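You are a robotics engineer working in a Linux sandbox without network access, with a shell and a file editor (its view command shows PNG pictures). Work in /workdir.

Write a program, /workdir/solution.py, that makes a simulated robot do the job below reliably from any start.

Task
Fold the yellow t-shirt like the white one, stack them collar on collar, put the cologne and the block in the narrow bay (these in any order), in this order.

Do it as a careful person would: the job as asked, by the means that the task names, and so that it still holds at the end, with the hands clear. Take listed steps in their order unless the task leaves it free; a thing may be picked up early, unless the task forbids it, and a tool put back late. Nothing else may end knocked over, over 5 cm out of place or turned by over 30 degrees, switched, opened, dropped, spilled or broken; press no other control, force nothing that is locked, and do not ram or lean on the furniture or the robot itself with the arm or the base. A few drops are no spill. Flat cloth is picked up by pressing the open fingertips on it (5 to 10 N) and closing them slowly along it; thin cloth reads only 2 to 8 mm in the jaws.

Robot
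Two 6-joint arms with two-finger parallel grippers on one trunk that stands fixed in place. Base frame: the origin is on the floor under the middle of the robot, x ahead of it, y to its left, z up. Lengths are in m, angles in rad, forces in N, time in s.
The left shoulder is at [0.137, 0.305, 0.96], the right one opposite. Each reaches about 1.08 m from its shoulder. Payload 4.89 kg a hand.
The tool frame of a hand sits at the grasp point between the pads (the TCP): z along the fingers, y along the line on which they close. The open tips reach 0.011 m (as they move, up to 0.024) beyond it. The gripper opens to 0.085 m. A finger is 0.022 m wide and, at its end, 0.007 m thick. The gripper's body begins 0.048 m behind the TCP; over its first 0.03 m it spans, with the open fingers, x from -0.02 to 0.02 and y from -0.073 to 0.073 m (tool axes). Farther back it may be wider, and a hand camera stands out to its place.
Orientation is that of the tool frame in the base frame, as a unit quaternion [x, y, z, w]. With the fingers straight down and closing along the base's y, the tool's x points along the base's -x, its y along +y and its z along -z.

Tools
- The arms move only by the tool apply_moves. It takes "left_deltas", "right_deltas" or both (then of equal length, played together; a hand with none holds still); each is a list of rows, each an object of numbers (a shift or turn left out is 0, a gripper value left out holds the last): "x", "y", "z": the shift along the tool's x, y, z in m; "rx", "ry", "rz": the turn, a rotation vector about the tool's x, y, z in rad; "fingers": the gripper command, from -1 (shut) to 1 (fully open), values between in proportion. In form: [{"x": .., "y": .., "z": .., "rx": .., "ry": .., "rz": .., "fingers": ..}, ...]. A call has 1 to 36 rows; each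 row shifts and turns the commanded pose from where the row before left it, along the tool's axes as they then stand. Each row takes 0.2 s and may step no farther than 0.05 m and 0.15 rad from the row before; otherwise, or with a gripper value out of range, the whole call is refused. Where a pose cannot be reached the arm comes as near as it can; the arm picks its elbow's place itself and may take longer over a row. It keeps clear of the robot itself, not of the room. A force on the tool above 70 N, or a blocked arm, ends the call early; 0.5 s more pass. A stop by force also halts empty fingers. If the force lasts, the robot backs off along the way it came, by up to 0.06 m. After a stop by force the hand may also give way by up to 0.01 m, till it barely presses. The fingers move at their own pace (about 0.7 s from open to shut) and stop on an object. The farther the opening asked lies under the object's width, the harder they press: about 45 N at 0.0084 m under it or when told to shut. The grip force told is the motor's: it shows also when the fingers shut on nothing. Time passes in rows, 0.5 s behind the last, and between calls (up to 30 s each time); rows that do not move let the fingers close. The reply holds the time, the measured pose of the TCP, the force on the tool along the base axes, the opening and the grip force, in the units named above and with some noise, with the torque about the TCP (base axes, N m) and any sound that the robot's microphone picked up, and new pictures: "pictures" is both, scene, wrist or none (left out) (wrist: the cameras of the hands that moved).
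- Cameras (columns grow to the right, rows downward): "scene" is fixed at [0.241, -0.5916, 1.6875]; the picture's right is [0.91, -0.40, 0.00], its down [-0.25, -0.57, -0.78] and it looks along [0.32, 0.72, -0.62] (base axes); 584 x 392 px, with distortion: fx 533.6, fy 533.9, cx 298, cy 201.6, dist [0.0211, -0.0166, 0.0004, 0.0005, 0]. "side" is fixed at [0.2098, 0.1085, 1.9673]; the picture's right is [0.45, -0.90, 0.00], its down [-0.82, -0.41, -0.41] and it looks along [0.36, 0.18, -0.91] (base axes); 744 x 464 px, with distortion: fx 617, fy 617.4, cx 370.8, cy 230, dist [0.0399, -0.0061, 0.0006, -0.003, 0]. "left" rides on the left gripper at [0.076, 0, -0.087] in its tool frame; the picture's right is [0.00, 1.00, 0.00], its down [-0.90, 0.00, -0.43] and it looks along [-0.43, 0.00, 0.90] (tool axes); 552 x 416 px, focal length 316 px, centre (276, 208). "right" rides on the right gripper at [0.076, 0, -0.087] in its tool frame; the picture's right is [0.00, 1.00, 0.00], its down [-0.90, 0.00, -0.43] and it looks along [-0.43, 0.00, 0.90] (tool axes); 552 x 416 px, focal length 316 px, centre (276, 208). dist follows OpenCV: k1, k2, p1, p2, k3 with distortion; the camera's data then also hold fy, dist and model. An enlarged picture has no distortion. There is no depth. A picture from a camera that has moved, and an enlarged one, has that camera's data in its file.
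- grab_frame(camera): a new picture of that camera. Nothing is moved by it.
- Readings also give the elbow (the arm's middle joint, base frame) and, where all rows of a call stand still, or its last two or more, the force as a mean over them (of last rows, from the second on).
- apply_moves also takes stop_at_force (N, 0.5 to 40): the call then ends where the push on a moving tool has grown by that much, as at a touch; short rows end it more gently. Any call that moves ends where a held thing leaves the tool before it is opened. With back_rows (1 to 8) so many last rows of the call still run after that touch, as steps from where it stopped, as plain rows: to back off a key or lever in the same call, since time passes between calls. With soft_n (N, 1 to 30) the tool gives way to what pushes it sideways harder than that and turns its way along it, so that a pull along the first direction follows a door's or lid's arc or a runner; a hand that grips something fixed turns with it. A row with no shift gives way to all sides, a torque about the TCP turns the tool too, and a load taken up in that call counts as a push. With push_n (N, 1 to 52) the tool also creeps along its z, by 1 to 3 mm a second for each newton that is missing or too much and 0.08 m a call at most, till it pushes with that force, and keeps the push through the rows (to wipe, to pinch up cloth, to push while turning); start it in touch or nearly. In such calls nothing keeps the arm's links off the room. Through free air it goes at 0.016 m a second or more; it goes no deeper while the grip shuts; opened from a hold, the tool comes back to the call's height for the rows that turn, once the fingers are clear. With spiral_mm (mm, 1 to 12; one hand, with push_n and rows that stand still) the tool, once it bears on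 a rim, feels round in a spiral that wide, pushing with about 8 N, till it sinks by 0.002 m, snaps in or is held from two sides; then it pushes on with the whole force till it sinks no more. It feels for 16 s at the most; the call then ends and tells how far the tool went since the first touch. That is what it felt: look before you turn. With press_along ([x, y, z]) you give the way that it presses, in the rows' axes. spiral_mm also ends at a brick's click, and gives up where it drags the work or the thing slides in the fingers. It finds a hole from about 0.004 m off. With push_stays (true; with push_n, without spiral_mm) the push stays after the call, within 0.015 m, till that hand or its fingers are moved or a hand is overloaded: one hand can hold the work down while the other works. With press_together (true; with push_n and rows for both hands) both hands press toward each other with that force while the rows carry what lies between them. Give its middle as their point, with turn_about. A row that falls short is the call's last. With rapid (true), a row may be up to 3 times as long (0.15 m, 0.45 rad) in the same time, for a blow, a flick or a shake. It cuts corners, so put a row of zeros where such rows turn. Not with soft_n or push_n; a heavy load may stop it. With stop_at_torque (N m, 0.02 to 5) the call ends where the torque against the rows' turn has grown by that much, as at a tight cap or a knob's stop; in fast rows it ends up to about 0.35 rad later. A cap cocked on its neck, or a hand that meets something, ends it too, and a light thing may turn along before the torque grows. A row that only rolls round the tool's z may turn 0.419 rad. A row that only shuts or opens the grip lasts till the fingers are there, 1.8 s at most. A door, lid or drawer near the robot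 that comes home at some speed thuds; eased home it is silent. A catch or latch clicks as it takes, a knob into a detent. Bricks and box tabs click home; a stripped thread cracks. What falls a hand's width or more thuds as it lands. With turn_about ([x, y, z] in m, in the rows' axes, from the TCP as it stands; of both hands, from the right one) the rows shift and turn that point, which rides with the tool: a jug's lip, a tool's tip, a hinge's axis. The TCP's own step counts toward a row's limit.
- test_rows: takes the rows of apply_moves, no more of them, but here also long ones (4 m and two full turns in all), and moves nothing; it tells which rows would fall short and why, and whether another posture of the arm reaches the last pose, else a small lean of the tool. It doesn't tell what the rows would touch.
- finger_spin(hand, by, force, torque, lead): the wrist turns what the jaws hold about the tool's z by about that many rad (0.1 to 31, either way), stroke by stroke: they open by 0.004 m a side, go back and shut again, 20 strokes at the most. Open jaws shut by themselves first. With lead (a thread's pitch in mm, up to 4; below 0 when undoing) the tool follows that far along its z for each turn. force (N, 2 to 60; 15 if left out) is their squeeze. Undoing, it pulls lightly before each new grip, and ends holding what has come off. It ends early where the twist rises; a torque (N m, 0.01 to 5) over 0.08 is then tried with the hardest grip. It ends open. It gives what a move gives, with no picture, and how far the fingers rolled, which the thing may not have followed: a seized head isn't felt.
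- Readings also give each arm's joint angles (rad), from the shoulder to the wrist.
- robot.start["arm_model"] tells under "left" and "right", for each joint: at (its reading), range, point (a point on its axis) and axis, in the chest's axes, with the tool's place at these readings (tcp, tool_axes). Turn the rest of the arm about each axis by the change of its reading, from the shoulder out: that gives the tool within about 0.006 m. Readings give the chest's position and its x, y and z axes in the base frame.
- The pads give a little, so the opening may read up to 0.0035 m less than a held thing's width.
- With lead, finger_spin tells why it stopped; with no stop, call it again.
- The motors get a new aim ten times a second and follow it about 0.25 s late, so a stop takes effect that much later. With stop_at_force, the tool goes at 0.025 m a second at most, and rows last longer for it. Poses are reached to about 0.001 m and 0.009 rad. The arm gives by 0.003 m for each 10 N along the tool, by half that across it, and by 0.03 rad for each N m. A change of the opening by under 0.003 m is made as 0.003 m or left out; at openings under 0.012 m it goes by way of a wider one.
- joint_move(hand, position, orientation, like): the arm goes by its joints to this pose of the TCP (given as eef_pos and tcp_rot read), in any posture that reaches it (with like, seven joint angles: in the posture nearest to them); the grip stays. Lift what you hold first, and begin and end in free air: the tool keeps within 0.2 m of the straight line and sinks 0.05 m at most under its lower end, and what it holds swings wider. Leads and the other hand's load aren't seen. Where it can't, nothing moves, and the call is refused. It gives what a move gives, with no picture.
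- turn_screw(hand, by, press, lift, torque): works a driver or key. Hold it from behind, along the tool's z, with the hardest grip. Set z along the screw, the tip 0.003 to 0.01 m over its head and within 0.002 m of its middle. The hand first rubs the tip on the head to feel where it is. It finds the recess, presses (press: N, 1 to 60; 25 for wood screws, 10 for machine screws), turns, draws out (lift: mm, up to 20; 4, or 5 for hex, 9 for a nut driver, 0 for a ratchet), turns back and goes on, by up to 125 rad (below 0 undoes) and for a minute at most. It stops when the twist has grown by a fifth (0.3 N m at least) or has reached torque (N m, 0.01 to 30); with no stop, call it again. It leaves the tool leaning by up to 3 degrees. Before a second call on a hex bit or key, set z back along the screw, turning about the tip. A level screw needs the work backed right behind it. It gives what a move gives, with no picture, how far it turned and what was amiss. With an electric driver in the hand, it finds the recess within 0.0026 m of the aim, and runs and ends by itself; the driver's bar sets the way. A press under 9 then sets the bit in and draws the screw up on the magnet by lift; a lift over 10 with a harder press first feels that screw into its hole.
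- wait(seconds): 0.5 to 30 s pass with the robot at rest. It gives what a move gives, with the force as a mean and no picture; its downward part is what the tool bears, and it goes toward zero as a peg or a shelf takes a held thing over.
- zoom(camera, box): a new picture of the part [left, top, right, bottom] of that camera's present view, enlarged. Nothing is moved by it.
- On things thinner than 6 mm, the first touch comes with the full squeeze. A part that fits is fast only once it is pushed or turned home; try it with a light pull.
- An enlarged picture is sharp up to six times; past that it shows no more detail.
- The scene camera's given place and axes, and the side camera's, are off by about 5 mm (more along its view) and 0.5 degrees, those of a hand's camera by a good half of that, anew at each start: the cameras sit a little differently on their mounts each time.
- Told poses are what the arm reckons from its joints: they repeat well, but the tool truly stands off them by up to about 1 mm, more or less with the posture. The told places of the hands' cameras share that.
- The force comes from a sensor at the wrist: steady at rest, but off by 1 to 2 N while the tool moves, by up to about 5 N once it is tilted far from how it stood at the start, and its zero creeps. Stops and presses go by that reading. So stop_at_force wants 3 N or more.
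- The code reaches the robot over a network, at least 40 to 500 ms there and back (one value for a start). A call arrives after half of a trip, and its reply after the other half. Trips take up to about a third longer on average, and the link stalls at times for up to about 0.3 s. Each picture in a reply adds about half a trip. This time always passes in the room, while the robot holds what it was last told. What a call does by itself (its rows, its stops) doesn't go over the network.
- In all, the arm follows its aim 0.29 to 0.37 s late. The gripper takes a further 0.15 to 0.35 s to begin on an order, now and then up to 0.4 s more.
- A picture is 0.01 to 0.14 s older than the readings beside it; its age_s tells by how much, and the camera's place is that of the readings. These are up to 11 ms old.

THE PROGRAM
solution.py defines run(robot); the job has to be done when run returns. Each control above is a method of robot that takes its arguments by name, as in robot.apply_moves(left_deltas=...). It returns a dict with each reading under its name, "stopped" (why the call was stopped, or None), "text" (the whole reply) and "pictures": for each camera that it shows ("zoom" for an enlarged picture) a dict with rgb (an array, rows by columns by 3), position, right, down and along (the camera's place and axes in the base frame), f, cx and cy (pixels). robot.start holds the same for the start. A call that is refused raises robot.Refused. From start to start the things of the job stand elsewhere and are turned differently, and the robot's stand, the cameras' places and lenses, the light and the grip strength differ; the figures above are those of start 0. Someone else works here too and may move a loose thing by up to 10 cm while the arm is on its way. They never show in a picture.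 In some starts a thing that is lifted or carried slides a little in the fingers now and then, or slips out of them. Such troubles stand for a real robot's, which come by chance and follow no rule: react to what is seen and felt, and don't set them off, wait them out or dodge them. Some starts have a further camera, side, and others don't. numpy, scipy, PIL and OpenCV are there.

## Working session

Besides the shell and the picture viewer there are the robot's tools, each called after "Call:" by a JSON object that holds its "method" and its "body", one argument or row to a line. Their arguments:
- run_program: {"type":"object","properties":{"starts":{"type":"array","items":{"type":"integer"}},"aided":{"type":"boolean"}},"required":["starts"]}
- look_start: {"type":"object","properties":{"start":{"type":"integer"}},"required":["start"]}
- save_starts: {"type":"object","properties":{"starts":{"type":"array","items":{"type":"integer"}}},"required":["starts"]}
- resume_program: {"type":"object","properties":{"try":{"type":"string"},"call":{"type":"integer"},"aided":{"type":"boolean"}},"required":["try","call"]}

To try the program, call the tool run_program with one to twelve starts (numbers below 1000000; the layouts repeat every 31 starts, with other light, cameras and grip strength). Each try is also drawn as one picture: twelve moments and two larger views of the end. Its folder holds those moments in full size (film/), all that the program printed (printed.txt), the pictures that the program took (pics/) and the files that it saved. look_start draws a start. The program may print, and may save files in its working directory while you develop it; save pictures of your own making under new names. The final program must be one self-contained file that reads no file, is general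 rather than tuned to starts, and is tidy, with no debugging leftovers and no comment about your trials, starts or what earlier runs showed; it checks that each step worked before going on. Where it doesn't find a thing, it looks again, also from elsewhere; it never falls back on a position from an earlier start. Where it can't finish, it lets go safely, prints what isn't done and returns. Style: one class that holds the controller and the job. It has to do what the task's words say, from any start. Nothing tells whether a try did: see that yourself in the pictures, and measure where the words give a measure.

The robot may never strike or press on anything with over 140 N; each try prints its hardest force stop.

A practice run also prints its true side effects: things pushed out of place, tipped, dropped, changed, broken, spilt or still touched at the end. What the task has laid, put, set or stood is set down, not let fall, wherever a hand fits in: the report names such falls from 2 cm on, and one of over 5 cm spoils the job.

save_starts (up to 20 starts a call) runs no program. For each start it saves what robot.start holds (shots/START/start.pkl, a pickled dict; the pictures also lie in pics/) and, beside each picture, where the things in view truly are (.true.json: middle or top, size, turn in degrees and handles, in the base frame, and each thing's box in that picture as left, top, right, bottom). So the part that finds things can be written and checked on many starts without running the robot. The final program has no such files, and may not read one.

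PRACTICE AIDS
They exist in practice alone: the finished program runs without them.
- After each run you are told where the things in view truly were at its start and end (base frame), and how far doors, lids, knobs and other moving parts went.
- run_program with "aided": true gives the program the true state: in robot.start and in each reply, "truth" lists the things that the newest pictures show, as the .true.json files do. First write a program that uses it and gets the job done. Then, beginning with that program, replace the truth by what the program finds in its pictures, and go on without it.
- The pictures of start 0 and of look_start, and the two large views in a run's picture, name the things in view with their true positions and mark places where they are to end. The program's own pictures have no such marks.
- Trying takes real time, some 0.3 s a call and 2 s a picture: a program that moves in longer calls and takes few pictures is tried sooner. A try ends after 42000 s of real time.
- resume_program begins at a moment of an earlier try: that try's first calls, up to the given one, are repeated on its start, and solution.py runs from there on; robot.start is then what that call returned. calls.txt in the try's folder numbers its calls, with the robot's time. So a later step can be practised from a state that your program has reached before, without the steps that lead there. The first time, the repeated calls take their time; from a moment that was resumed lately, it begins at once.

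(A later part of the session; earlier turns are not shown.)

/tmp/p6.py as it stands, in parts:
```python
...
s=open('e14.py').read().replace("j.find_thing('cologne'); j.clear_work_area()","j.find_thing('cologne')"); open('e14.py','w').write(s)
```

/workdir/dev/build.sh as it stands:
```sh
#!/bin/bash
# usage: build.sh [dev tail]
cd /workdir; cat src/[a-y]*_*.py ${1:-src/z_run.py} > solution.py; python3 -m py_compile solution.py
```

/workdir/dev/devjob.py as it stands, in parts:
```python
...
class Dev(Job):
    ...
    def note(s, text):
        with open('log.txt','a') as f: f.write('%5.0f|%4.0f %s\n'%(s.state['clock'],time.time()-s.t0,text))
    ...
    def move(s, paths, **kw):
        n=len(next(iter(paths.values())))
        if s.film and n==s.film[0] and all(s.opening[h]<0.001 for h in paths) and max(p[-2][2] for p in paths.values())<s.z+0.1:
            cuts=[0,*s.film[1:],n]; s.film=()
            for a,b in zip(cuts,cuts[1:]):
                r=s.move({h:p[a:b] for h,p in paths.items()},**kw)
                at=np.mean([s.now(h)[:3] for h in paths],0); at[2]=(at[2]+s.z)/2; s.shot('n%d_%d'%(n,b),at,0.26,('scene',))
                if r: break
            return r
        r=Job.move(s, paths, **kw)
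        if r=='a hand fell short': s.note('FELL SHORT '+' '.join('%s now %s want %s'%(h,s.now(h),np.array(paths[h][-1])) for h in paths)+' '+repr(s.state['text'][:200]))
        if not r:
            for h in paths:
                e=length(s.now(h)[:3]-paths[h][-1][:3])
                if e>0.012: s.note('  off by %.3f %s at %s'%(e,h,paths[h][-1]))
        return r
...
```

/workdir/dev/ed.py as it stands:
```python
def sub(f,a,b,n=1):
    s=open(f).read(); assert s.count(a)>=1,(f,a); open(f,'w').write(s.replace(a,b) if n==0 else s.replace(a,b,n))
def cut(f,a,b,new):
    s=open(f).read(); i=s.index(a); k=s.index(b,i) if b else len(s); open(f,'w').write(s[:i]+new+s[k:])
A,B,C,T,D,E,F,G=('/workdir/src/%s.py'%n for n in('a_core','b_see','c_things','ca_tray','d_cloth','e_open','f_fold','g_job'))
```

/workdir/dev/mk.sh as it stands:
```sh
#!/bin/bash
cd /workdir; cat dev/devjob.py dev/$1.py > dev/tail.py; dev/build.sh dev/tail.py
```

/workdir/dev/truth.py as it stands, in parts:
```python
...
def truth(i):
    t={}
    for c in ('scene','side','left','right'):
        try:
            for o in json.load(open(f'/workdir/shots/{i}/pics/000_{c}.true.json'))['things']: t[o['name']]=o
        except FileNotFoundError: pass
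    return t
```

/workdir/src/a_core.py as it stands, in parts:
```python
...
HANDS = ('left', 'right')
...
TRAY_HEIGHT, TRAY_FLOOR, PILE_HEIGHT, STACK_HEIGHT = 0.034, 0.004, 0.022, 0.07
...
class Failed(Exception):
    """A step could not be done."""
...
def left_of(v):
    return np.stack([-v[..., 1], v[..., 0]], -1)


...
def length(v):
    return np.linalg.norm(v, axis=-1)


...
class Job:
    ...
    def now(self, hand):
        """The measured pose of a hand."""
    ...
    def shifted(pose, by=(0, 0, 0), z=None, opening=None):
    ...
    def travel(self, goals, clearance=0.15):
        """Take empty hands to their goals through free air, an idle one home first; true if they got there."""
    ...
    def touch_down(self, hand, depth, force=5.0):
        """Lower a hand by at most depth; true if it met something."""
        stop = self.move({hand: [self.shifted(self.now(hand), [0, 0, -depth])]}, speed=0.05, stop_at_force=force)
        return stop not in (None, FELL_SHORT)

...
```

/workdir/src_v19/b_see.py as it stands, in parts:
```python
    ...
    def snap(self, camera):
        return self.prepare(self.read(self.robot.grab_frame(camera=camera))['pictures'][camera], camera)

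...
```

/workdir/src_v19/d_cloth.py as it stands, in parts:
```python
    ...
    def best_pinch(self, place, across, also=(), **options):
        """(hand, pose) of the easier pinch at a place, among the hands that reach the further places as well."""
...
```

```bash
cd /workdir/dev; cat > e16.py <<'E'
import os
REDO=int(os.getcwd().split('start')[-1].split('_')[0])%2==1 if 'start' in os.getcwd() else None
class Full(Dev):
    stacks=0
    def see_shirt(s):
        if time.time()-s.t0>7200 and s.shape!='folded': raise Failed('real time is up')
        return Dev.see_shirt(s)
    def fold_onto_pile(s,plan):
        s.note('  order %d side %d'%(plan['order'],plan['side'])); s.side=plan['side']
        Dev.fold_onto_pile(s,plan)
    def stack_flaw(s,view):
        f=Dev.stack_flaw(s,view); s.stacks+=1
        if f<=1.5 and s.stacks==1:
            for along,across in((-0.09,s.side),(-0.09,-s.side),(-0.03,s.side),(0.04,s.side),(-0.02,-s.side)):
                place=s.pile['centre']+along*s.pile['along']+0.068*across*left_of(s.pile['along'])
                hand,pose=s.best_pinch(place,s.pile['along'],level=TRAY_HEIGHT+0.006,opening=0.025)
                s.travel({hand:s.shifted(pose,z=s.z+0.095)},0.11); s.touch_down(hand,0.07,4.0); z=s.now(hand)[2]-s.z
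                s.move({hand:[s.shifted(s.now(hand),z=s.z+0.11)]}); s.snap(hand)
                s.note('  pat %.2f %d z %.3f top %s'%(along,across,z,s.truth.get('yellow t-shirt',{}).get('top_z')))
            f=Dev.stack_flaw(s,s.see_shirt())
        if s.stacks==1 and time.time()-s.t0<3500 and int(1e4*abs(s.tray_home['centre'][0]))%3: s.note('  FORCED REDO'); return 9
        return f
def run(robot):
    j=Full(robot)
    try: j.run()
    except Exception: j.note(traceback.format_exc())
E
sed -i '1,2d' e16.py; python3 - <<'E'
from ed import *
sub('devjob.py',"+' '+repr(s.state['text'][:200]))","+' | '+' '.join(str(s.now(h)) for h in HANDS))")
E
./mk.sh e16; cp -r ../src ../src_v20
```

```text
(no output)
```

Call:
{"method": "run_program", "body": {
  "starts": [63,70,72,75,77,81,82,83,84,85,88,90],
  "aided": true
}}

```text
start 63: the program ran to its end; ended at 1117 s after 428 calls; force stops 0; side effects: gift tray was pushed out of place; picture: runs/023_start63/film.png
truly, at the start (base frame, m): yellow t-shirt middle [0.727, 0.442, 0.766], its own corners (two of the hem, then the upper outer ends) [[0.744, 0.45, 0.741], [0.68, 0.468, 0.741], [0.639, 0.478, 0.745], [0.826, 0.436, 0.741]], the middle of its top edge [0.647, 0.525, 0.741], 24% lying open; cologne middle [0.762, 0.131, 0.785], turned -74.0 degrees; narrow bay top [0.327, 0.565, 0.744], turned 47.0 degrees; block middle [0.852, 0.305, 0.76], turned 10.0 degrees; toy car middle [0.544, -0.559, 0.831], turned -126.0 degrees; teal gift tray middle [0.423, 0.667, 0.757], turned -43.0 degrees; folded white t-shirt middle [0.448, 0.695, 0.754], turned -43.0 degrees; box lid middle [0.389, -0.714, 0.897], turned -135.0 degrees; ball of jute twine middle [0.7, -0.403, 0.837], turned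 -117.0 degrees; gift box middle [0.389, -0.714, 0.848], turned -135.0 degrees
truly, at the end (base frame, m): yellow t-shirt middle [0.414, 0.64, 0.779], its own corners (two of the hem, then the upper outer ends) [[0.36, 0.587, 0.766], [0.344, 0.571, 0.774], [0.424, 0.608, 0.774], [0.359, 0.667, 0.766]], the middle of its top edge [0.343, 0.549, 0.769], 27% lying open; cologne middle [0.555, 0.739, 0.789], turned -25.0 degrees; narrow bay top [0.519, 0.775, 0.744], turned -133.0 degrees; block middle [0.483, 0.81, 0.764], turned 46.0 degrees; toy car middle [0.544, -0.559, 0.831], turned -126.0 degrees; box lid middle [0.389, -0.714, 0.897], turned -135.0 degrees; ball of jute twine middle [0.7, -0.403, 0.837], turned -117.0 degrees; gift box middle [0.389, -0.714, 0.848], turned -135.0 degrees; folded white t-shirt middle [0.406, 0.63, 0.754], turned 143.0 degrees; teal gift tray middle [0.422, 0.673, 0.757], turned 137.0 degrees

start 70: the program ran to its end; ended at 1183 s after 390 calls; force stops 0; side effects: none; picture: runs/023_start70/film.png
truly, at the start (base frame, m): yellow t-shirt middle [0.721, 0.463, 0.766], its own corners (two of the hem, then the upper outer ends) [[0.74, 0.467, 0.741], [0.68, 0.498, 0.741], [0.643, 0.517, 0.745], [0.816, 0.436, 0.741]], the middle of its top edge [0.66, 0.56, 0.741], 24% lying open; cologne middle [0.811, 0.172, 0.785], turned -75.0 degrees; narrow bay top [0.354, 0.591, 0.744], turned 54.0 degrees; block middle [0.906, 0.237, 0.76], turned -178.0 degrees; teal gift tray middle [0.437, 0.704, 0.757], turned -36.0 degrees; folded white t-shirt middle [0.459, 0.734, 0.754], turned -36.0 degrees
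truly, at the end (base frame, m): yellow t-shirt middle [0.796, 0.359, 0.747], its own corners (two of the hem, then the upper outer ends) [[0.879, 0.156, 0.742], [1.048, 0.326, 0.746], [0.777, 0.567, 0.747], [0.682, 0.295, 0.741]], the middle of its top edge [0.649, 0.48, 0.742], 80% lying open; cologne middle [0.797, 0.764, 0.785], turned -35.0 degrees; narrow bay top [0.355, 0.589, 0.744], turned 53.0 degrees; block middle [0.736, 0.865, 0.76], turned -136.0 degrees; toy car middle [0.544, -0.559, 0.831], turned -126.0 degrees; box lid middle [0.389, -0.714, 0.897], turned -135.0 degrees; ball of jute twine middle [0.7, -0.403, 0.837], turned -117.0 degrees; gift box middle [0.389, -0.714, 0.848], turned -135.0 degrees; teal gift tray middle [0.44, 0.701, 0.757], turned -37.0 degrees; folded white t-shirt middle [0.473, 0.713, 0.754], turned -42.0 degrees

start 72: the program ran to its end; ended at 642 s after 262 calls; force stops 0; side effects: none; picture: runs/023_start72/film.png
truly, at the start (base frame, m): yellow t-shirt middle [0.81, 0.45, 0.766], its own corners (two of the hem, then the upper outer ends) [[0.828, 0.456, 0.741], [0.765, 0.478, 0.741], [0.725, 0.492, 0.745], [0.908, 0.436, 0.741]], the middle of its top edge [0.736, 0.537, 0.741], 24% lying open; cologne middle [0.864, 0.328, 0.785], turned -13.0 degrees; narrow bay top [0.501, 0.581, 0.744], turned 60.0 degrees; block middle [0.97, 0.199, 0.76], turned 83.0 degrees; teal gift tray middle [0.571, 0.702, 0.757], turned -30.0 degrees; folded white t-shirt middle [0.59, 0.735, 0.754], turned -30.0 degrees
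truly, at the end (base frame, m): yellow t-shirt middle [0.584, 0.721, 0.777], its own corners (two of the hem, then the upper outer ends) [[0.583, 0.834, 0.766], [0.605, 0.793, 0.767], [0.563, 0.779, 0.766], [0.583, 0.705, 0.793]], the middle of its top edge [0.638, 0.829, 0.776], 28% lying open; cologne middle [0.459, 0.606, 0.789], turned 86.0 degrees; narrow bay top [0.502, 0.579, 0.744], turned 59.0 degrees; block middle [0.544, 0.555, 0.764], turned 149.0 degrees; toy car middle [0.615, -0.559, 0.831], turned -126.0 degrees; box lid middle [0.459, -0.714, 0.897], turned -135.0 degrees; gift box middle [0.459, -0.714, 0.848], turned -135.0 degrees; ball of jute twine middle [0.771, -0.403, 0.837], turned -117.0 degrees; teal gift tray middle [0.573, 0.699, 0.757], turned -31.0 degrees

start 75: the program ran to its end; ended at 606 s after 230 calls; force stops 0; side effects: none; picture: runs/023_start75/film.png
truly, at the start (base frame, m): yellow t-shirt middle [0.855, 0.421, 0.766], its own corners (two of the hem, then the upper outer ends) [[0.868, 0.435, 0.741], [0.802, 0.424, 0.741], [0.76, 0.417, 0.745], [0.947, 0.455, 0.741]], the middle of its top edge [0.748, 0.462, 0.741], 24% lying open; cologne middle [0.963, 0.342, 0.785], turned -113.0 degrees; narrow bay top [0.444, 0.519, 0.744], turned 42.0 degrees; block middle [0.998, 0.259, 0.76], turned -63.0 degrees; teal gift tray middle [0.547, 0.613, 0.757], turned -48.0 degrees; folded white t-shirt middle [0.575, 0.639, 0.754], turned -48.0 degrees
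truly, at the end (base frame, m): yellow t-shirt middle [0.571, 0.631, 0.776], its own corners (two of the hem, then the upper outer ends) [[0.632, 0.694, 0.769], [0.663, 0.677, 0.766], [0.583, 0.67, 0.774], [0.61, 0.597, 0.771]], the middle of its top edge [0.637, 0.732, 0.778], 28% lying open; cologne middle [0.406, 0.548, 0.789], turned -41.0 degrees; narrow bay top [0.442, 0.514, 0.744], turned 42.0 degrees; block middle [0.477, 0.474, 0.764], turned 42.0 degrees; toy car middle [0.65, -0.594, 0.831], turned -126.0 degrees; box lid middle [0.495, -0.75, 0.897], turned -135.0 degrees; teal gift tray middle [0.546, 0.608, 0.757], turned -48.0 degrees; gift box middle [0.495, -0.75, 0.848], turned -135.0 degrees; folded white t-shirt middle [0.581, 0.636, 0.754], turned -48.0 degrees; ball of jute twine middle [0.806, -0.439, 0.837], turned -117.0 degrees

start 77: the program ran to its end; ended at 728 s after 256 calls; force stops 0; side effects: none; picture: runs/023_start77/film.png
truly, at the start (base frame, m): yellow t-shirt middle [0.822, -0.236, 0.766], its own corners (two of the hem, then the upper outer ends) [[0.841, -0.24, 0.741], [0.8, -0.188, 0.741], [0.773, -0.155, 0.745], [0.897, -0.3, 0.741]], the middle of its top edge [0.807, -0.122, 0.741], 24% lying open; cologne middle [0.714, -0.401, 0.785], turned -139.0 degrees; narrow bay top [0.809, 0.116, 0.744], turned 6.0 degrees; block middle [0.95, -0.442, 0.76], turned -77.0 degrees
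truly, at the end (base frame, m): yellow t-shirt middle [0.95, 0.138, 0.78], its own corners (two of the hem, then the upper outer ends) [[1.022, 0.111, 0.766], [1.001, 0.151, 0.787], [0.977, 0.167, 0.788], [0.97, 0.107, 0.767]], the middle of its top edge [1.065, 0.169, 0.767], 28% lying open; cologne middle [0.798, 0.164, 0.789], turned -89.0 degrees; narrow bay top [0.806, 0.116, 0.744], turned 6.0 degrees; block middle [0.81, 0.065, 0.764], turned -83.0 degrees

start 81: the program ran to its end; ended at 682 s after 254 calls; force stops 0; side effects: none; picture: runs/023_start81/film.png
truly, at the start (base frame, m): yellow t-shirt middle [0.865, -0.361, 0.766], its own corners (two of the hem, then the upper outer ends) [[0.88, -0.372, 0.741], [0.862, -0.308, 0.741], [0.85, -0.268, 0.745], [0.91, -0.449, 0.741]], the middle of its top edge [0.894, -0.25, 0.741], 24% lying open; cologne middle [0.962, -0.608, 0.785], turned 130.0 degrees; narrow bay top [0.783, 0.067, 0.744], turned -13.0 degrees; block middle [0.855, -0.606, 0.76], turned -168.0 degrees
truly, at the end (base frame, m): yellow t-shirt middle [0.95, 0.029, 0.777], its own corners (two of the hem, then the upper outer ends) [[1.074, 0.042, 0.773], [1.028, 0.001, 0.766], [0.973, 0.021, 0.783], [0.939, -0.007, 0.766]], the middle of its top edge [1.064, 0.03, 0.779], 28% lying open; cologne middle [0.794, 0.121, 0.789], turned 140.0 degrees; narrow bay top [0.783, 0.069, 0.744], turned -14.0 degrees; block middle [0.77, 0.024, 0.764], turned 166.0 degrees

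start 82: the program ran to its end; ended at 757 s after 301 calls; force stops 0; side effects: none; picture: runs/023_start82/film.png
truly, at the start (base frame, m): yellow t-shirt middle [0.654, 0.516, 0.766], its own corners (two of the hem, then the upper outer ends) [[0.67, 0.526, 0.741], [0.604, 0.535, 0.741], [0.562, 0.539, 0.745], [0.752, 0.523, 0.741]], the middle of its top edge [0.562, 0.586, 0.741], 24% lying open; cologne middle [0.767, 0.151, 0.785], turned -81.0 degrees; narrow bay top [0.413, 0.664, 0.744], turned 31.0 degrees; block middle [0.832, 0.315, 0.76], turned 174.0 degrees; teal gift tray middle [0.533, 0.736, 0.757], turned -59.0 degrees; folded white t-shirt middle [0.565, 0.755, 0.754], turned -59.0 degrees
truly, at the end (base frame, m): yellow t-shirt middle [0.567, 0.74, 0.778], its own corners (two of the hem, then the upper outer ends) [[0.632, 0.807, 0.766], [0.636, 0.773, 0.766], [0.555, 0.788, 0.766], [0.566, 0.803, 0.776]], the middle of its top edge [0.661, 0.789, 0.768], 26% lying open; cologne middle [0.394, 0.707, 0.789], turned -41.0 degrees; narrow bay top [0.418, 0.663, 0.744], turned 30.0 degrees; block middle [0.444, 0.619, 0.764], turned -150.0 degrees; toy car middle [0.544, -0.559, 0.831], turned -126.0 degrees; box lid middle [0.389, -0.714, 0.897], turned -135.0 degrees; ball of jute twine middle [0.7, -0.403, 0.837], turned -117.0 degrees; gift box middle [0.389, -0.714, 0.848], turned -135.0 degrees

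start 83: the program ran to its end; ended at 910 s after 336 calls; force stops 0; side effects: none; picture: runs/023_start83/film.png
truly, at the start (base frame, m): yellow t-shirt middle [0.781, -0.226, 0.766], its own corners (two of the hem, then the upper outer ends) [[0.799, -0.231, 0.741], [0.76, -0.177, 0.741], [0.734, -0.144, 0.745], [0.854, -0.293, 0.741]], the middle of its top edge [0.769, -0.112, 0.741], 24% lying open; cologne middle [0.7, -0.491, 0.785], turned -22.0 degrees; narrow bay top [0.752, 0.216, 0.744], turned -1.0 degrees; block middle [0.906, -0.478, 0.76], turned 137.0 degrees
truly, at the end (base frame, m): yellow t-shirt middle [0.84, -0.23, 0.748], its own corners (two of the hem, then the upper outer ends) [[0.924, -0.36, 0.744], [0.668, -0.27, 0.742], [0.683, -0.134, 0.741], [0.996, -0.311, 0.741]], the middle of its top edge [0.787, -0.325, 0.745], 50% lying open; cologne middle [0.753, 0.266, 0.789], turned 17.0 degrees; narrow bay top [0.752, 0.216, 0.744], turned -1.0 degrees; block middle [0.752, 0.165, 0.764], turned 89.0 degrees

start 84: the program ran to its end; ended at 817 s after 330 calls; force stops 0; side effects: none; picture: runs/023_start84/film.png
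truly, at the start (base frame, m): yellow t-shirt middle [0.678, 0.467, 0.766], its own corners (two of the hem, then the upper outer ends) [[0.697, 0.472, 0.741], [0.636, 0.5, 0.741], [0.598, 0.517, 0.745], [0.774, 0.444, 0.741]], the middle of its top edge [0.613, 0.562, 0.741], 24% lying open; cologne middle [0.978, 0.143, 0.785], turned 128.0 degrees; narrow bay top [0.419, 0.673, 0.744], turned 60.0 degrees; block middle [0.823, 0.127, 0.76], turned -32.0 degrees; toy car middle [0.58, -0.523, 0.831], turned -126.0 degrees; box lid middle [0.424, -0.679, 0.897], turned -135.0 degrees; gift box middle [0.424, -0.679, 0.848], turned -135.0 degrees; ball of jute twine middle [0.735, -0.368, 0.837], turned -117.0 degrees; teal gift tray middle [0.49, 0.794, 0.757], turned -30.0 degrees
truly, at the end (base frame, m): yellow t-shirt middle [0.503, 0.818, 0.778], its own corners (two of the hem, then the upper outer ends) [[0.553, 0.888, 0.766], [0.562, 0.88, 0.777], [0.474, 0.838, 0.774], [0.558, 0.818, 0.766]], the middle of its top edge [0.538, 0.913, 0.774], 25% lying open; cologne middle [0.381, 0.692, 0.789], turned -172.0 degrees; narrow bay top [0.422, 0.672, 0.744], turned 60.0 degrees; block middle [0.47, 0.647, 0.764], turned -29.0 degrees; toy car middle [0.58, -0.523, 0.831], turned -126.0 degrees; box lid middle [0.424, -0.679, 0.897], turned -135.0 degrees; gift box middle [0.424, -0.679, 0.848], turned -135.0 degrees; ball of jute twine middle [0.735, -0.368, 0.837], turned -117.0 degrees

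start 85: the program ran to its end; ended at 1134 s after 378 calls; force stops 0; side effects: none; picture: runs/023_start85/film.png
truly, at the start (base frame, m): yellow t-shirt middle [0.858, -0.367, 0.766], its own corners (two of the hem, then the upper outer ends) [[0.877, -0.369, 0.741], [0.829, -0.323, 0.741], [0.797, -0.295, 0.745], [0.942, -0.419, 0.741]], the middle of its top edge [0.826, -0.257, 0.741], 24% lying open; cologne middle [0.803, -0.644, 0.785], turned -118.0 degrees; narrow bay top [0.701, 0.104, 0.744], turned -6.0 degrees; block middle [0.899, -0.541, 0.76], turned -36.0 degrees; teal gift tray middle [0.84, 0.091, 0.757], turned -96.0 degrees; folded white t-shirt middle [0.877, 0.087, 0.754], turned -96.0 degrees
truly, at the end (base frame, m): yellow t-shirt middle [0.888, -0.35, 0.746], its own corners (two of the hem, then the upper outer ends) [[0.88, -0.281, 0.742], [0.858, -0.092, 0.744], [0.644, -0.329, 0.741], [0.997, -0.519, 0.772]], the middle of its top edge [0.819, -0.518, 0.742], 74% lying open; cologne middle [0.794, -0.782, 0.785], turned -130.0 degrees; narrow bay top [0.715, 0.126, 0.744], turned -12.0 degrees; block middle [0.996, -0.682, 0.76], turned -25.0 degrees

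start 88: the program ran to its end; ended at 603 s after 214 calls; force stops 0; side effects: none; picture: runs/023_start88/film.png
truly, at the start (base frame, m): yellow t-shirt middle [0.756, -0.204, 0.766], its own corners (two of the hem, then the upper outer ends) [[0.773, -0.213, 0.741], [0.747, -0.151, 0.741], [0.73, -0.113, 0.745], [0.811, -0.286, 0.741]], the middle of its top edge [0.771, -0.09, 0.741], 24% lying open; cologne middle [0.869, -0.534, 0.785], turned 1.0 degrees; narrow bay top [0.753, 0.065, 0.744], turned -7.0 degrees; block middle [0.722, -0.554, 0.76], turned 71.0 degrees; teal gift tray middle [0.892, 0.049, 0.757], turned -97.0 degrees
truly, at the end (base frame, m): yellow t-shirt middle [0.918, 0.048, 0.777], its own corners (two of the hem, then the upper outer ends) [[1.018, 0.037, 0.766], [1.02, 0.018, 0.766], [0.937, 0.075, 0.774], [0.947, -0.005, 0.766]], the middle of its top edge [1.019, 0.041, 0.775], 27% lying open; cologne middle [0.757, 0.115, 0.789], turned 10.0 degrees; narrow bay top [0.754, 0.064, 0.744], turned -6.0 degrees; block middle [0.744, 0.015, 0.764], turned 84.0 degrees

start 90: the program ran to its end; ended at 465 s after 184 calls; force stops 0; side effects: none; picture: runs/023_start90/film.png
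truly, at the start (base frame, m): yellow t-shirt middle [0.836, -0.194, 0.766], its own corners (two of the hem, then the upper outer ends) [[0.855, -0.194, 0.741], [0.803, -0.153, 0.741], [0.77, -0.127, 0.745], [0.924, -0.24, 0.741]], the middle of its top edge [0.795, -0.087, 0.741], 24% lying open; cologne middle [0.861, -0.415, 0.785], turned -13.0 degrees; narrow bay top [0.779, 0.137, 0.744], turned 11.0 degrees; block middle [0.686, -0.47, 0.76], turned -51.0 degrees; ball of jute twine middle [0.26, -0.83, 0.837], turned -162.0 degrees; toy car middle [0.04, -0.83, 0.831], turned -171.0 degrees
truly, at the end (base frame, m): yellow t-shirt middle [0.953, 0.176, 0.777], its own corners (two of the hem, then the upper outer ends) [[1.057, 0.201, 0.775], [1.034, 0.178, 0.766], [0.974, 0.207, 0.778], [0.978, 0.144, 0.766]], the middle of its top edge [1.063, 0.207, 0.78], 27% lying open; cologne middle [0.771, 0.187, 0.789], turned 44.0 degrees; narrow bay top [0.779, 0.137, 0.744], turned 11.0 degrees; block middle [0.791, 0.09, 0.764], turned -79.0 degrees
```

```bash
cd /workdir/runs; cat > ../dev/brief.sh <<'E'
#!/bin/bash
for d in "$@"; do echo "== ${d##*_start}"; grep -v "  see\|  fit\| at \[\|hangs\|pinch\|order\|moving\|putting\|table is\|  flat:\|  pat" $d/log.txt | cut -c1-260 | sed 's/hanging the shirt by two corners/C/; s/hanging the shirt by its shoulders/S/; s/hanging the shirt by its hem/H/; s/folding the shirt in two/F/; s/folding the sides under and laying the shirt on the white one/W/; s/pulling the shirt within reach of both hands/pull/; s/sliding the tray/tray/; s/drawing the shirt out by one corner/DRAW/; s/the hold on the shirt was lost/LOST/' | awk '{t=substr($0,7,4); s=substr($0,12); if (length(s)<6) printf "%s ",s; else printf "\n   [%s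] %s\n   ",t,s}' | grep -v "^ *$"; done
E
chmod +x ../dev/brief.sh; ../dev/brief.sh 023*; grep -h "  pat" 023*/log.txt | cut -c12- | paste - - - - - | sed 's/  pat //g'; grep -B1 -h "folded:" 023*/log.txt | grep see | cut -c12-
```

```text
== 63
C 
   [ 687] FELL SHORT left now [ 0.558  0.471  1.009 -0.072  0.089  0.017  0.074] want [ 0.42   0.42   1.04  -0.     0.     0.     0.085] | [ 0.558  0.471  1.009 -0.072  0.089  0.017  0.074] [0.538 0.398 0.834 0.528 0.08  0.134 0.04 ]
   S F 
   [1535]   halved: length 0.26 fold 0.21 top 0.20 chest 0.00
   tray 
   [1573]   halved: length 0.25 fold 0.18 top 0.20 chest 0.00
   W 
   [2295]   folded: edges 0.31 size 0.50 jutting 0.41 middle 0.20 collar 0.12 chest 0.00
   [2607]   folded: edges 0.26 size 0.32 jutting 0.30 middle 0.21 collar 0.05 chest 0.00
   [2607]   FORCED REDO
   DRAW tray C pull C 
   [3973] STOP stopped in row 12 (left hand): the arm was blocked (arm near the other arm); the commanded pose is now the measured one w 77 40
   S H F 
   [4669] FELL SHORT left now [0.632 0.421 0.998 0.078 0.088 0.003 0.064] want [ 0.42   0.42   1.04  -0.     0.     0.     0.085] | [0.632 0.421 0.998 0.078 0.088 0.003 0.064] [0.643 0.377 0.833 0.17  0.177 0.239 0.026]
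   [4669] STOP stopped (left hand): the arm was blocked (arm near the other arm); the commanded pose is now the measured one w 64 26
   [4670] STOP stopped in row 1 (left hand): the arm was blocked (arm near the other arm); the commanded pose is now the measured one w 64 26
   [4675]   halved: length 0.25 fold 0.08 top 0.01 chest 0.00
   tray 
   [4703]   halved: length 0.24 fold 0.08 top 0.00 chest 0.00
   W 
   [5026]   folded: edges 1.48 size 1.19 jutting 1.65 middle 0.20 collar 0.20 chest 1.16
   DRAW tray C C S pull S F 
   [6245]   halved: length 0.08 fold 0.09 top 0.12 chest 0.14
   tray 
   [6267]   halved: length 0.08 fold 0.10 top 0.12 chest 0.15
   W 
   [6648]   folded: edges 0.56 size 0.76 jutting 0.28 middle 0.19 collar 0.19 chest 0.00
   tray 
   [6722] the job is done
== 70
C 
   [ 738] STOP stopped in row 13 (left hand): the arm was blocked (arm near the other arm); the commanded pose is now the measured one w 77 40
   S F 
   [1748]   halved: length 0.09 fold 0.32 top 0.18 chest 0.00
   tray 
   [1782]   halved: length 0.07 fold 0.30 top 0.17 chest 0.00
   W 
   [2342]   folded: edges 0.28 size 0.46 jutting 0.59 middle 0.13 collar 0.07 chest 0.00
   [2705]   folded: edges 0.26 size 0.48 jutting 0.51 middle 0.12 collar 0.13 chest 0.00
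   [2705]   FORCED REDO
   DRAW tray C pull C C S pull S F 
   [4964]   halved: length 0.27 fold 0.14 top 0.13 chest 0.00
   tray 
   [4990]   halved: length 0.24 fold 0.15 top 0.13 chest 0.00
   W 
   [5306]   folded: edges 0.27 size 0.51 jutting 0.65 middle 0.37 collar 0.21 chest 1.04
   DRAW tray C pull C pull C C S S C pull H 
   [7277] stopping: real time is up
   [7277]   widths 39.7 40.7 z 0.10 0.10
   [7279] not done: fold the yellow t-shirt and stack it on the white one; leave the tray in its place; put the cologne into the bay; put the block into the bay
== 72
C pull C 
   [ 881] FELL SHORT left now [0.572 0.466 1.01  0.098 0.103 0.017 0.073] want [0.42  0.42  1.04  0.    0.    0.    0.085] | [0.572 0.466 1.01  0.098 0.103 0.017 0.073] [0.592 0.418 0.835 0.511 0.164 0.252 0.04 ]
   S S C S C S F 
   [3958]   halved: length 0.01 fold 0.26 top 0.29 chest 0.00
   tray 
   [3999]   halved: length 0.02 fold 0.28 top 0.29 chest 0.00
   W 
   [4328]   folded: edges 0.38 size 0.60 jutting 0.55 middle 0.45 collar 0.16 chest 0.00
   [4487]   folded: edges 0.28 size 0.47 jutting 0.51 middle 0.54 collar 0.26 chest 0.00
   tray 
   [4593] the job is done
== 75
C S pull S S H F 
   [2908]   halved: length 0.12 fold 0.27 top 0.39 chest 0.00
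   tray 
   [2954]   halved: length 0.08 fold 0.28 top 0.41 chest 0.00
   W 
   [3735]   folded: edges 0.26 size 0.44 jutting 0.51 middle 0.34 collar 0.06 chest 0.00
   [3990]   folded: edges 0.26 size 0.43 jutting 0.47 middle 0.42 collar 0.12 chest 0.00
   tray 
   [4201] the job is done
== 77
C S S C S LOST 
   [2427]   widths 0.0 3.2 z -0.01 0.00
   H F 
   [3669]   halved: length 0.20 fold 0.48 top 0.18 chest 0.00
   tray 
   [3699]   halved: length 0.10 fold 0.46 top 0.18 chest 0.00
   W 
   [4243]   folded: edges 0.58 size 0.04 jutting 0.32 middle 0.59 collar 0.87 chest 0.00
   [4416]   folded: edges 0.77 size 0.24 jutting 0.23 middle 0.46 collar 0.69 chest 0.00
   tray 
   [4491] the job is done
== 81
C S pull S H S H F 
   [3221]   halved: length 0.19 fold 0.04 top 0.35 chest 0.00
   tray 
   [3256]   halved: length 0.21 fold 0.04 top 0.36 chest 0.00
   W 
   [3851]   folded: edges 0.54 size 0.25 jutting 0.32 middle 0.55 collar 0.39 chest 0.00
   [4087]   folded: edges 0.44 size 0.11 jutting 0.15 middle 0.59 collar 0.28 chest 0.00
   tray 
   [4221] the job is done
== 82
C 
   [ 646] STOP stopped in row 12 (left hand): the arm was blocked (arm near the other arm); the commanded pose is now the measured one w 74 40
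   S H S F 
   [2221]   halved: length 1.17 fold 0.14 top 0.56 chest 0.00
   C 
   [2777] FELL SHORT left now [0.545 0.453 1.015 0.082 0.03  0.003 0.077] want [0.42  0.42  1.041 0.    0.    0.    0.085] | [0.545 0.453 1.015 0.082 0.03  0.003 0.077] [ 0.592  0.403  0.838 -0.776  0.163  0.25   0.04 ]
   H S H S F 
   [4454]   halved: length 0.76 fold 0.33 top 0.55 chest 0.00
   tray 
   [4478]   halved: length 0.75 fold 0.27 top 0.56 chest 0.00
   W 
   [4811]   folded: edges 0.27 size 0.07 jutting 0.47 middle 0.21 collar 0.38 chest 0.00
   [4964]   folded: edges 0.27 size 0.16 jutting 0.37 middle 0.16 collar 0.25 chest 0.00
   tray 
   [5078] the job is done
== 83
C S F 
   [1859]   halved: length 0.06 fold 0.21 top 0.31 chest 0.00
   [1876]   halved: length 0.07 fold 0.23 top 0.31 chest 0.00
   [1894]   halved: length 0.00 fold 0.21 top 0.31 chest 0.00
   [1912]   halved: length 0.04 fold 0.22 top 0.30 chest 0.00
   [1929]   halved: length 0.06 fold 0.22 top 0.32 chest 0.00
   [1944]   halved: length 0.04 fold 0.23 top 0.31 chest 0.00
   [1959]   halved: length 0.05 fold 0.23 top 0.30 chest 0.00
   [1973]   halved: length 0.04 fold 0.21 top 0.31 chest 0.00
   [1988]   halved: length 0.05 fold 0.23 top 0.30 chest 0.00
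   [2003]   halved: length 0.05 fold 0.21 top 0.32 chest 0.00
   [2018]   halved: length 0.01 fold 0.22 top 0.30 chest 0.00
   [2033]   halved: length 0.05 fold 0.22 top 0.32 chest 0.00
   [2048]   halved: length 0.08 fold 0.20 top 0.31 chest 0.00
   [2064]   halved: length 0.03 fold 0.24 top 0.30 chest 0.00
   [2079]   halved: length 0.05 fold 0.23 top 0.31 chest 0.00
   [2096]   halved: length 0.05 fold 0.21 top 0.30 chest 0.00
   [2114]   halved: length 0.02 fold 0.21 top 0.30 chest 0.00
   [2130]   halved: length 0.06 fold 0.21 top 0.32 chest 0.00
   [2146]   halved: length 0.06 fold 0.22 top 0.30 chest 0.00
   [2160]   halved: length 0.03 fold 0.23 top 0.31 chest 0.00
   [2176]   halved: length 0.03 fold 0.21 top 0.30 chest 0.00
   [2191]   halved: length 0.03 fold 0.23 top 0.30 chest 0.00
   [2206]   halved: length 0.05 fold 0.21 top 0.31 chest 0.00
   [2222]   halved: length 0.06 fold 0.20 top 0.31 chest 0.00
   [2238]   halved: length 0.05 fold 0.21 top 0.31 chest 0.00
   [2254]   halved: length 0.06 fold 0.20 top 0.31 chest 0.00
   [2271]   halved: length 0.02 fold 0.20 top 0.30 chest 0.00
   [2288]   halved: length 0.02 fold 0.22 top 0.32 chest 0.00
   [2302]   halved: length 0.07 fold 0.21 top 0.30 chest 0.00
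   [2406] not done: fold the yellow t-shirt and stack it on the white one
== 84
C S pull S LOST 
   [1144]   widths 4.0 0.0 z 0.00 0.01
   S H F 
   [2393]   halved: length 1.34 fold 0.18 top 0.92 chest 0.00
   C H S H S LOST 
   [4337]   widths 3.6 0.0 z 0.00 0.01
   H F 
   [4809]   halved: length 0.94 fold 0.13 top 0.55 chest 0.00
   tray 
   [4832]   halved: length 0.88 fold 0.15 top 0.54 chest 0.00
   W 
   [5088]   folded: edges 0.42 size 0.53 jutting 0.50 middle 0.58 collar 0.07 chest 0.00
   [5215]   folded: edges 0.38 size 0.37 jutting 0.48 middle 0.56 collar 0.08 chest 0.00
   tray 
   [5313] the job is done
== 85
C S pull S H F 
   [2141]   halved: length 0.20 fold 0.13 top -0.07 chest 0.00
   tray 
   [2172]   halved: length 0.24 fold 0.10 top -0.09 chest 0.00
   W 
   [2762]   folded: edges 2.78 size 2.72 jutting 1.42 middle 1.62 collar 0.04 chest 0.00
   [2762]   FORCED REDO
   DRAW 
   [3191] FELL SHORT left now [ 0.951 -0.124  1.287 -0.438  1.081 -0.564  0.   ] want [ 0.901 -0.138  0.77  -0.514  0.333 -0.221  0.   ] | [ 0.951 -0.124  1.287 -0.438  1.081 -0.564  0.   ] [ 0.42  -0.42   1.041 -0.     0.002 -0.002  0.085]
   tray C C S C C C H F 
   [5585] FELL SHORT right now [ 0.596 -0.417  1.005 -0.189  0.091  0.152  0.069] want [ 0.42  -0.42   1.04  -0.     0.     0.     0.085] | [ 0.654 -0.264  0.837 -0.524  0.383  0.282  0.026] [ 0.596 -0.417  1.005 -0.189  0.091  0.152  0.069]
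   [5593]   halved: length 0.24 fold 0.25 top 0.29 chest 0.00
   W 
   [5841]   folded: edges 1.31 size 1.09 jutting 0.83 middle 0.47 collar 1.23 chest 0.02
   DRAW 
   [5968] FELL SHORT left now [ 0.891 -0.219  1.289 -0.403  1.015 -0.733  0.   ] want [ 0.901 -0.138  0.77  -0.371  0.333 -0.221  0.   ] | [ 0.891 -0.219  1.289 -0.403  1.015 -0.733  0.   ] [ 0.42  -0.42   1.038 -0.004  0.     0.006  0.085]
   C 
   [6115] STOP stopped in row 3 (left hand): the held thing left the tool; the commanded pose is now the measured one w 0 4
   LOST 
   [6115]   widths 0.0 4.0 z 0.10 0.08
   C C DRAW C S LOST 
   [7201]   widths 3.2 0.0 z 0.01 0.01
   [7214] stopping: real time is up
   [7214]   widths 40.0 40.0 z 0.10 0.09
   [7220] not done: fold the yellow t-shirt and stack it on the white one; leave the tray in its place; put the cologne into the bay; put the block into the bay
== 88
C S H F 
   [2305]   halved: length 0.29 fold 0.07 top 0.20 chest 0.00
   tray 
   [2337]   halved: length 0.23 fold 0.06 top 0.18 chest 0.00
   W 
   [3150]   folded: edges 0.17 size 0.23 jutting 0.32 middle 0.09 collar 0.27 chest 0.00
   [3569]   folded: edges 0.24 size 0.21 jutting 0.27 middle 0.07 collar 0.24 chest 0.00
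   tray 
   [3719] the job is done
== 90
C S H F 
   [2000]   halved: length 0.16 fold 0.15 top 0.10 chest 0.00
   W 
   [2575]   folded: edges 1.04 size 0.43 jutting 0.29 middle 0.08 collar 0.33 chest 0.00
   [2907]   folded: edges 0.98 size 0.40 jutting 0.12 middle 0.13 collar 0.35 chest 0.00
   [2975] the job is done
-0.09 -1 z 0.033 top 0.8	-0.09 1 z 0.033 top 0.798	-0.03 -1 z 0.035 top 0.797	0.04 -1 z 0.034 top 0.797	-0.02 1 z 0.034 top 0.797
-0.09 -1 z 0.032 top 0.809	-0.09 1 z 0.037 top 0.807	-0.03 -1 z 0.033 top 0.805	0.04 -1 z 0.033 top 0.805	-0.02 1 z 0.034 top 0.804
-0.09 1 z 0.034 top 0.807	-0.09 -1 z 0.034 top 0.807	-0.03 1 z 0.034 top 0.807	0.04 1 z 0.034 top 0.804	-0.02 -1 z 0.033 top 0.803
-0.09 -1 z 0.033 top 0.798	-0.09 1 z 0.034 top 0.798	-0.03 -1 z 0.035 top 0.798	0.04 -1 z 0.033 top 0.798	-0.02 1 z 0.034 top 0.797
-0.09 -1 z 0.033 top 0.812	-0.09 1 z 0.037 top 0.811	-0.03 -1 z 0.033 top 0.81	0.04 -1 z 0.035 top 0.81	-0.02 1 z 0.036 top 0.809
-0.09 -1 z 0.035 top 0.808	-0.09 1 z 0.033 top 0.808	-0.03 -1 z 0.035 top 0.808	0.04 -1 z 0.034 top 0.808	-0.02 1 z 0.035 top 0.807
-0.09 1 z 0.029 top 0.815	-0.09 -1 z 0.037 top 0.808	-0.03 1 z 0.034 top 0.805	0.04 1 z 0.035 top 0.804	-0.02 -1 z 0.034 top 0.805
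-0.09 -1 z 0.033 top 0.806	-0.09 1 z 0.034 top 0.806	-0.03 -1 z 0.033 top 0.803	0.04 -1 z 0.035 top 0.803	-0.02 1 z 0.034 top 0.803
-0.09 -1 z 0.033 top 0.806	-0.09 1 z 0.035 top 0.798	-0.03 -1 z 0.034 top 0.798	0.04 -1 z 0.034 top 0.798	-0.02 1 z 0.035 top 0.799
-0.09 -1 z 0.032 top 0.801	-0.09 1 z 0.034 top 0.801	-0.03 -1 z 0.034 top 0.801	0.04 -1 z 0.038 top 0.801	-0.02 1 z 0.034 top 0.801
  see07 area 0.0372 (0.26, 0.8) call 114
  see08 area 0.0378 (0.27, 0.797) call 139
  see17 area 0.0379 (0.26, 0.818) call 260
  see26 area 0.0385 (0.27, 0.805) call 381
  see07 area 0.0385 (0.26, 0.81) call 114
  see08 area 0.0397 (0.27, 0.804) call 139
  see18 area 0.0346 (0.23, 0.819) call 271
  see13 area 0.0381 (0.27, 0.807) call 191
  see14 area 0.0388 (0.27, 0.803) call 216
  see10 area 0.0400 (0.27, 0.798) call 155
  see11 area 0.0404 (0.28, 0.797) call 180
  see11 area 0.0371 (0.27, 0.812) call 186
  see12 area 0.0384 (0.28, 0.809) call 211
  see11 area 0.0386 (0.27, 0.808) call 169
  see12 area 0.0392 (0.27, 0.807) call 198
  see15 area 0.0375 (0.26, 0.815) call 231
  see16 area 0.0384 (0.26, 0.805) call 256
  see17 area 0.0346 (0.24, 0.811) call 259
  see18 area 0.0353 (0.25, 0.803) call 284
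  see09 area 0.0456 (0.33, 0.811) call 144
  see20 area 0.0386 (0.27, 0.815) call 298
  see08 area 0.0370 (0.27, 0.806) call 130
  see09 area 0.0377 (0.27, 0.799) call 159
  see07 area 0.0383 (0.27, 0.801) call 124
  see08 area 0.0390 (0.27, 0.801) call 149
```

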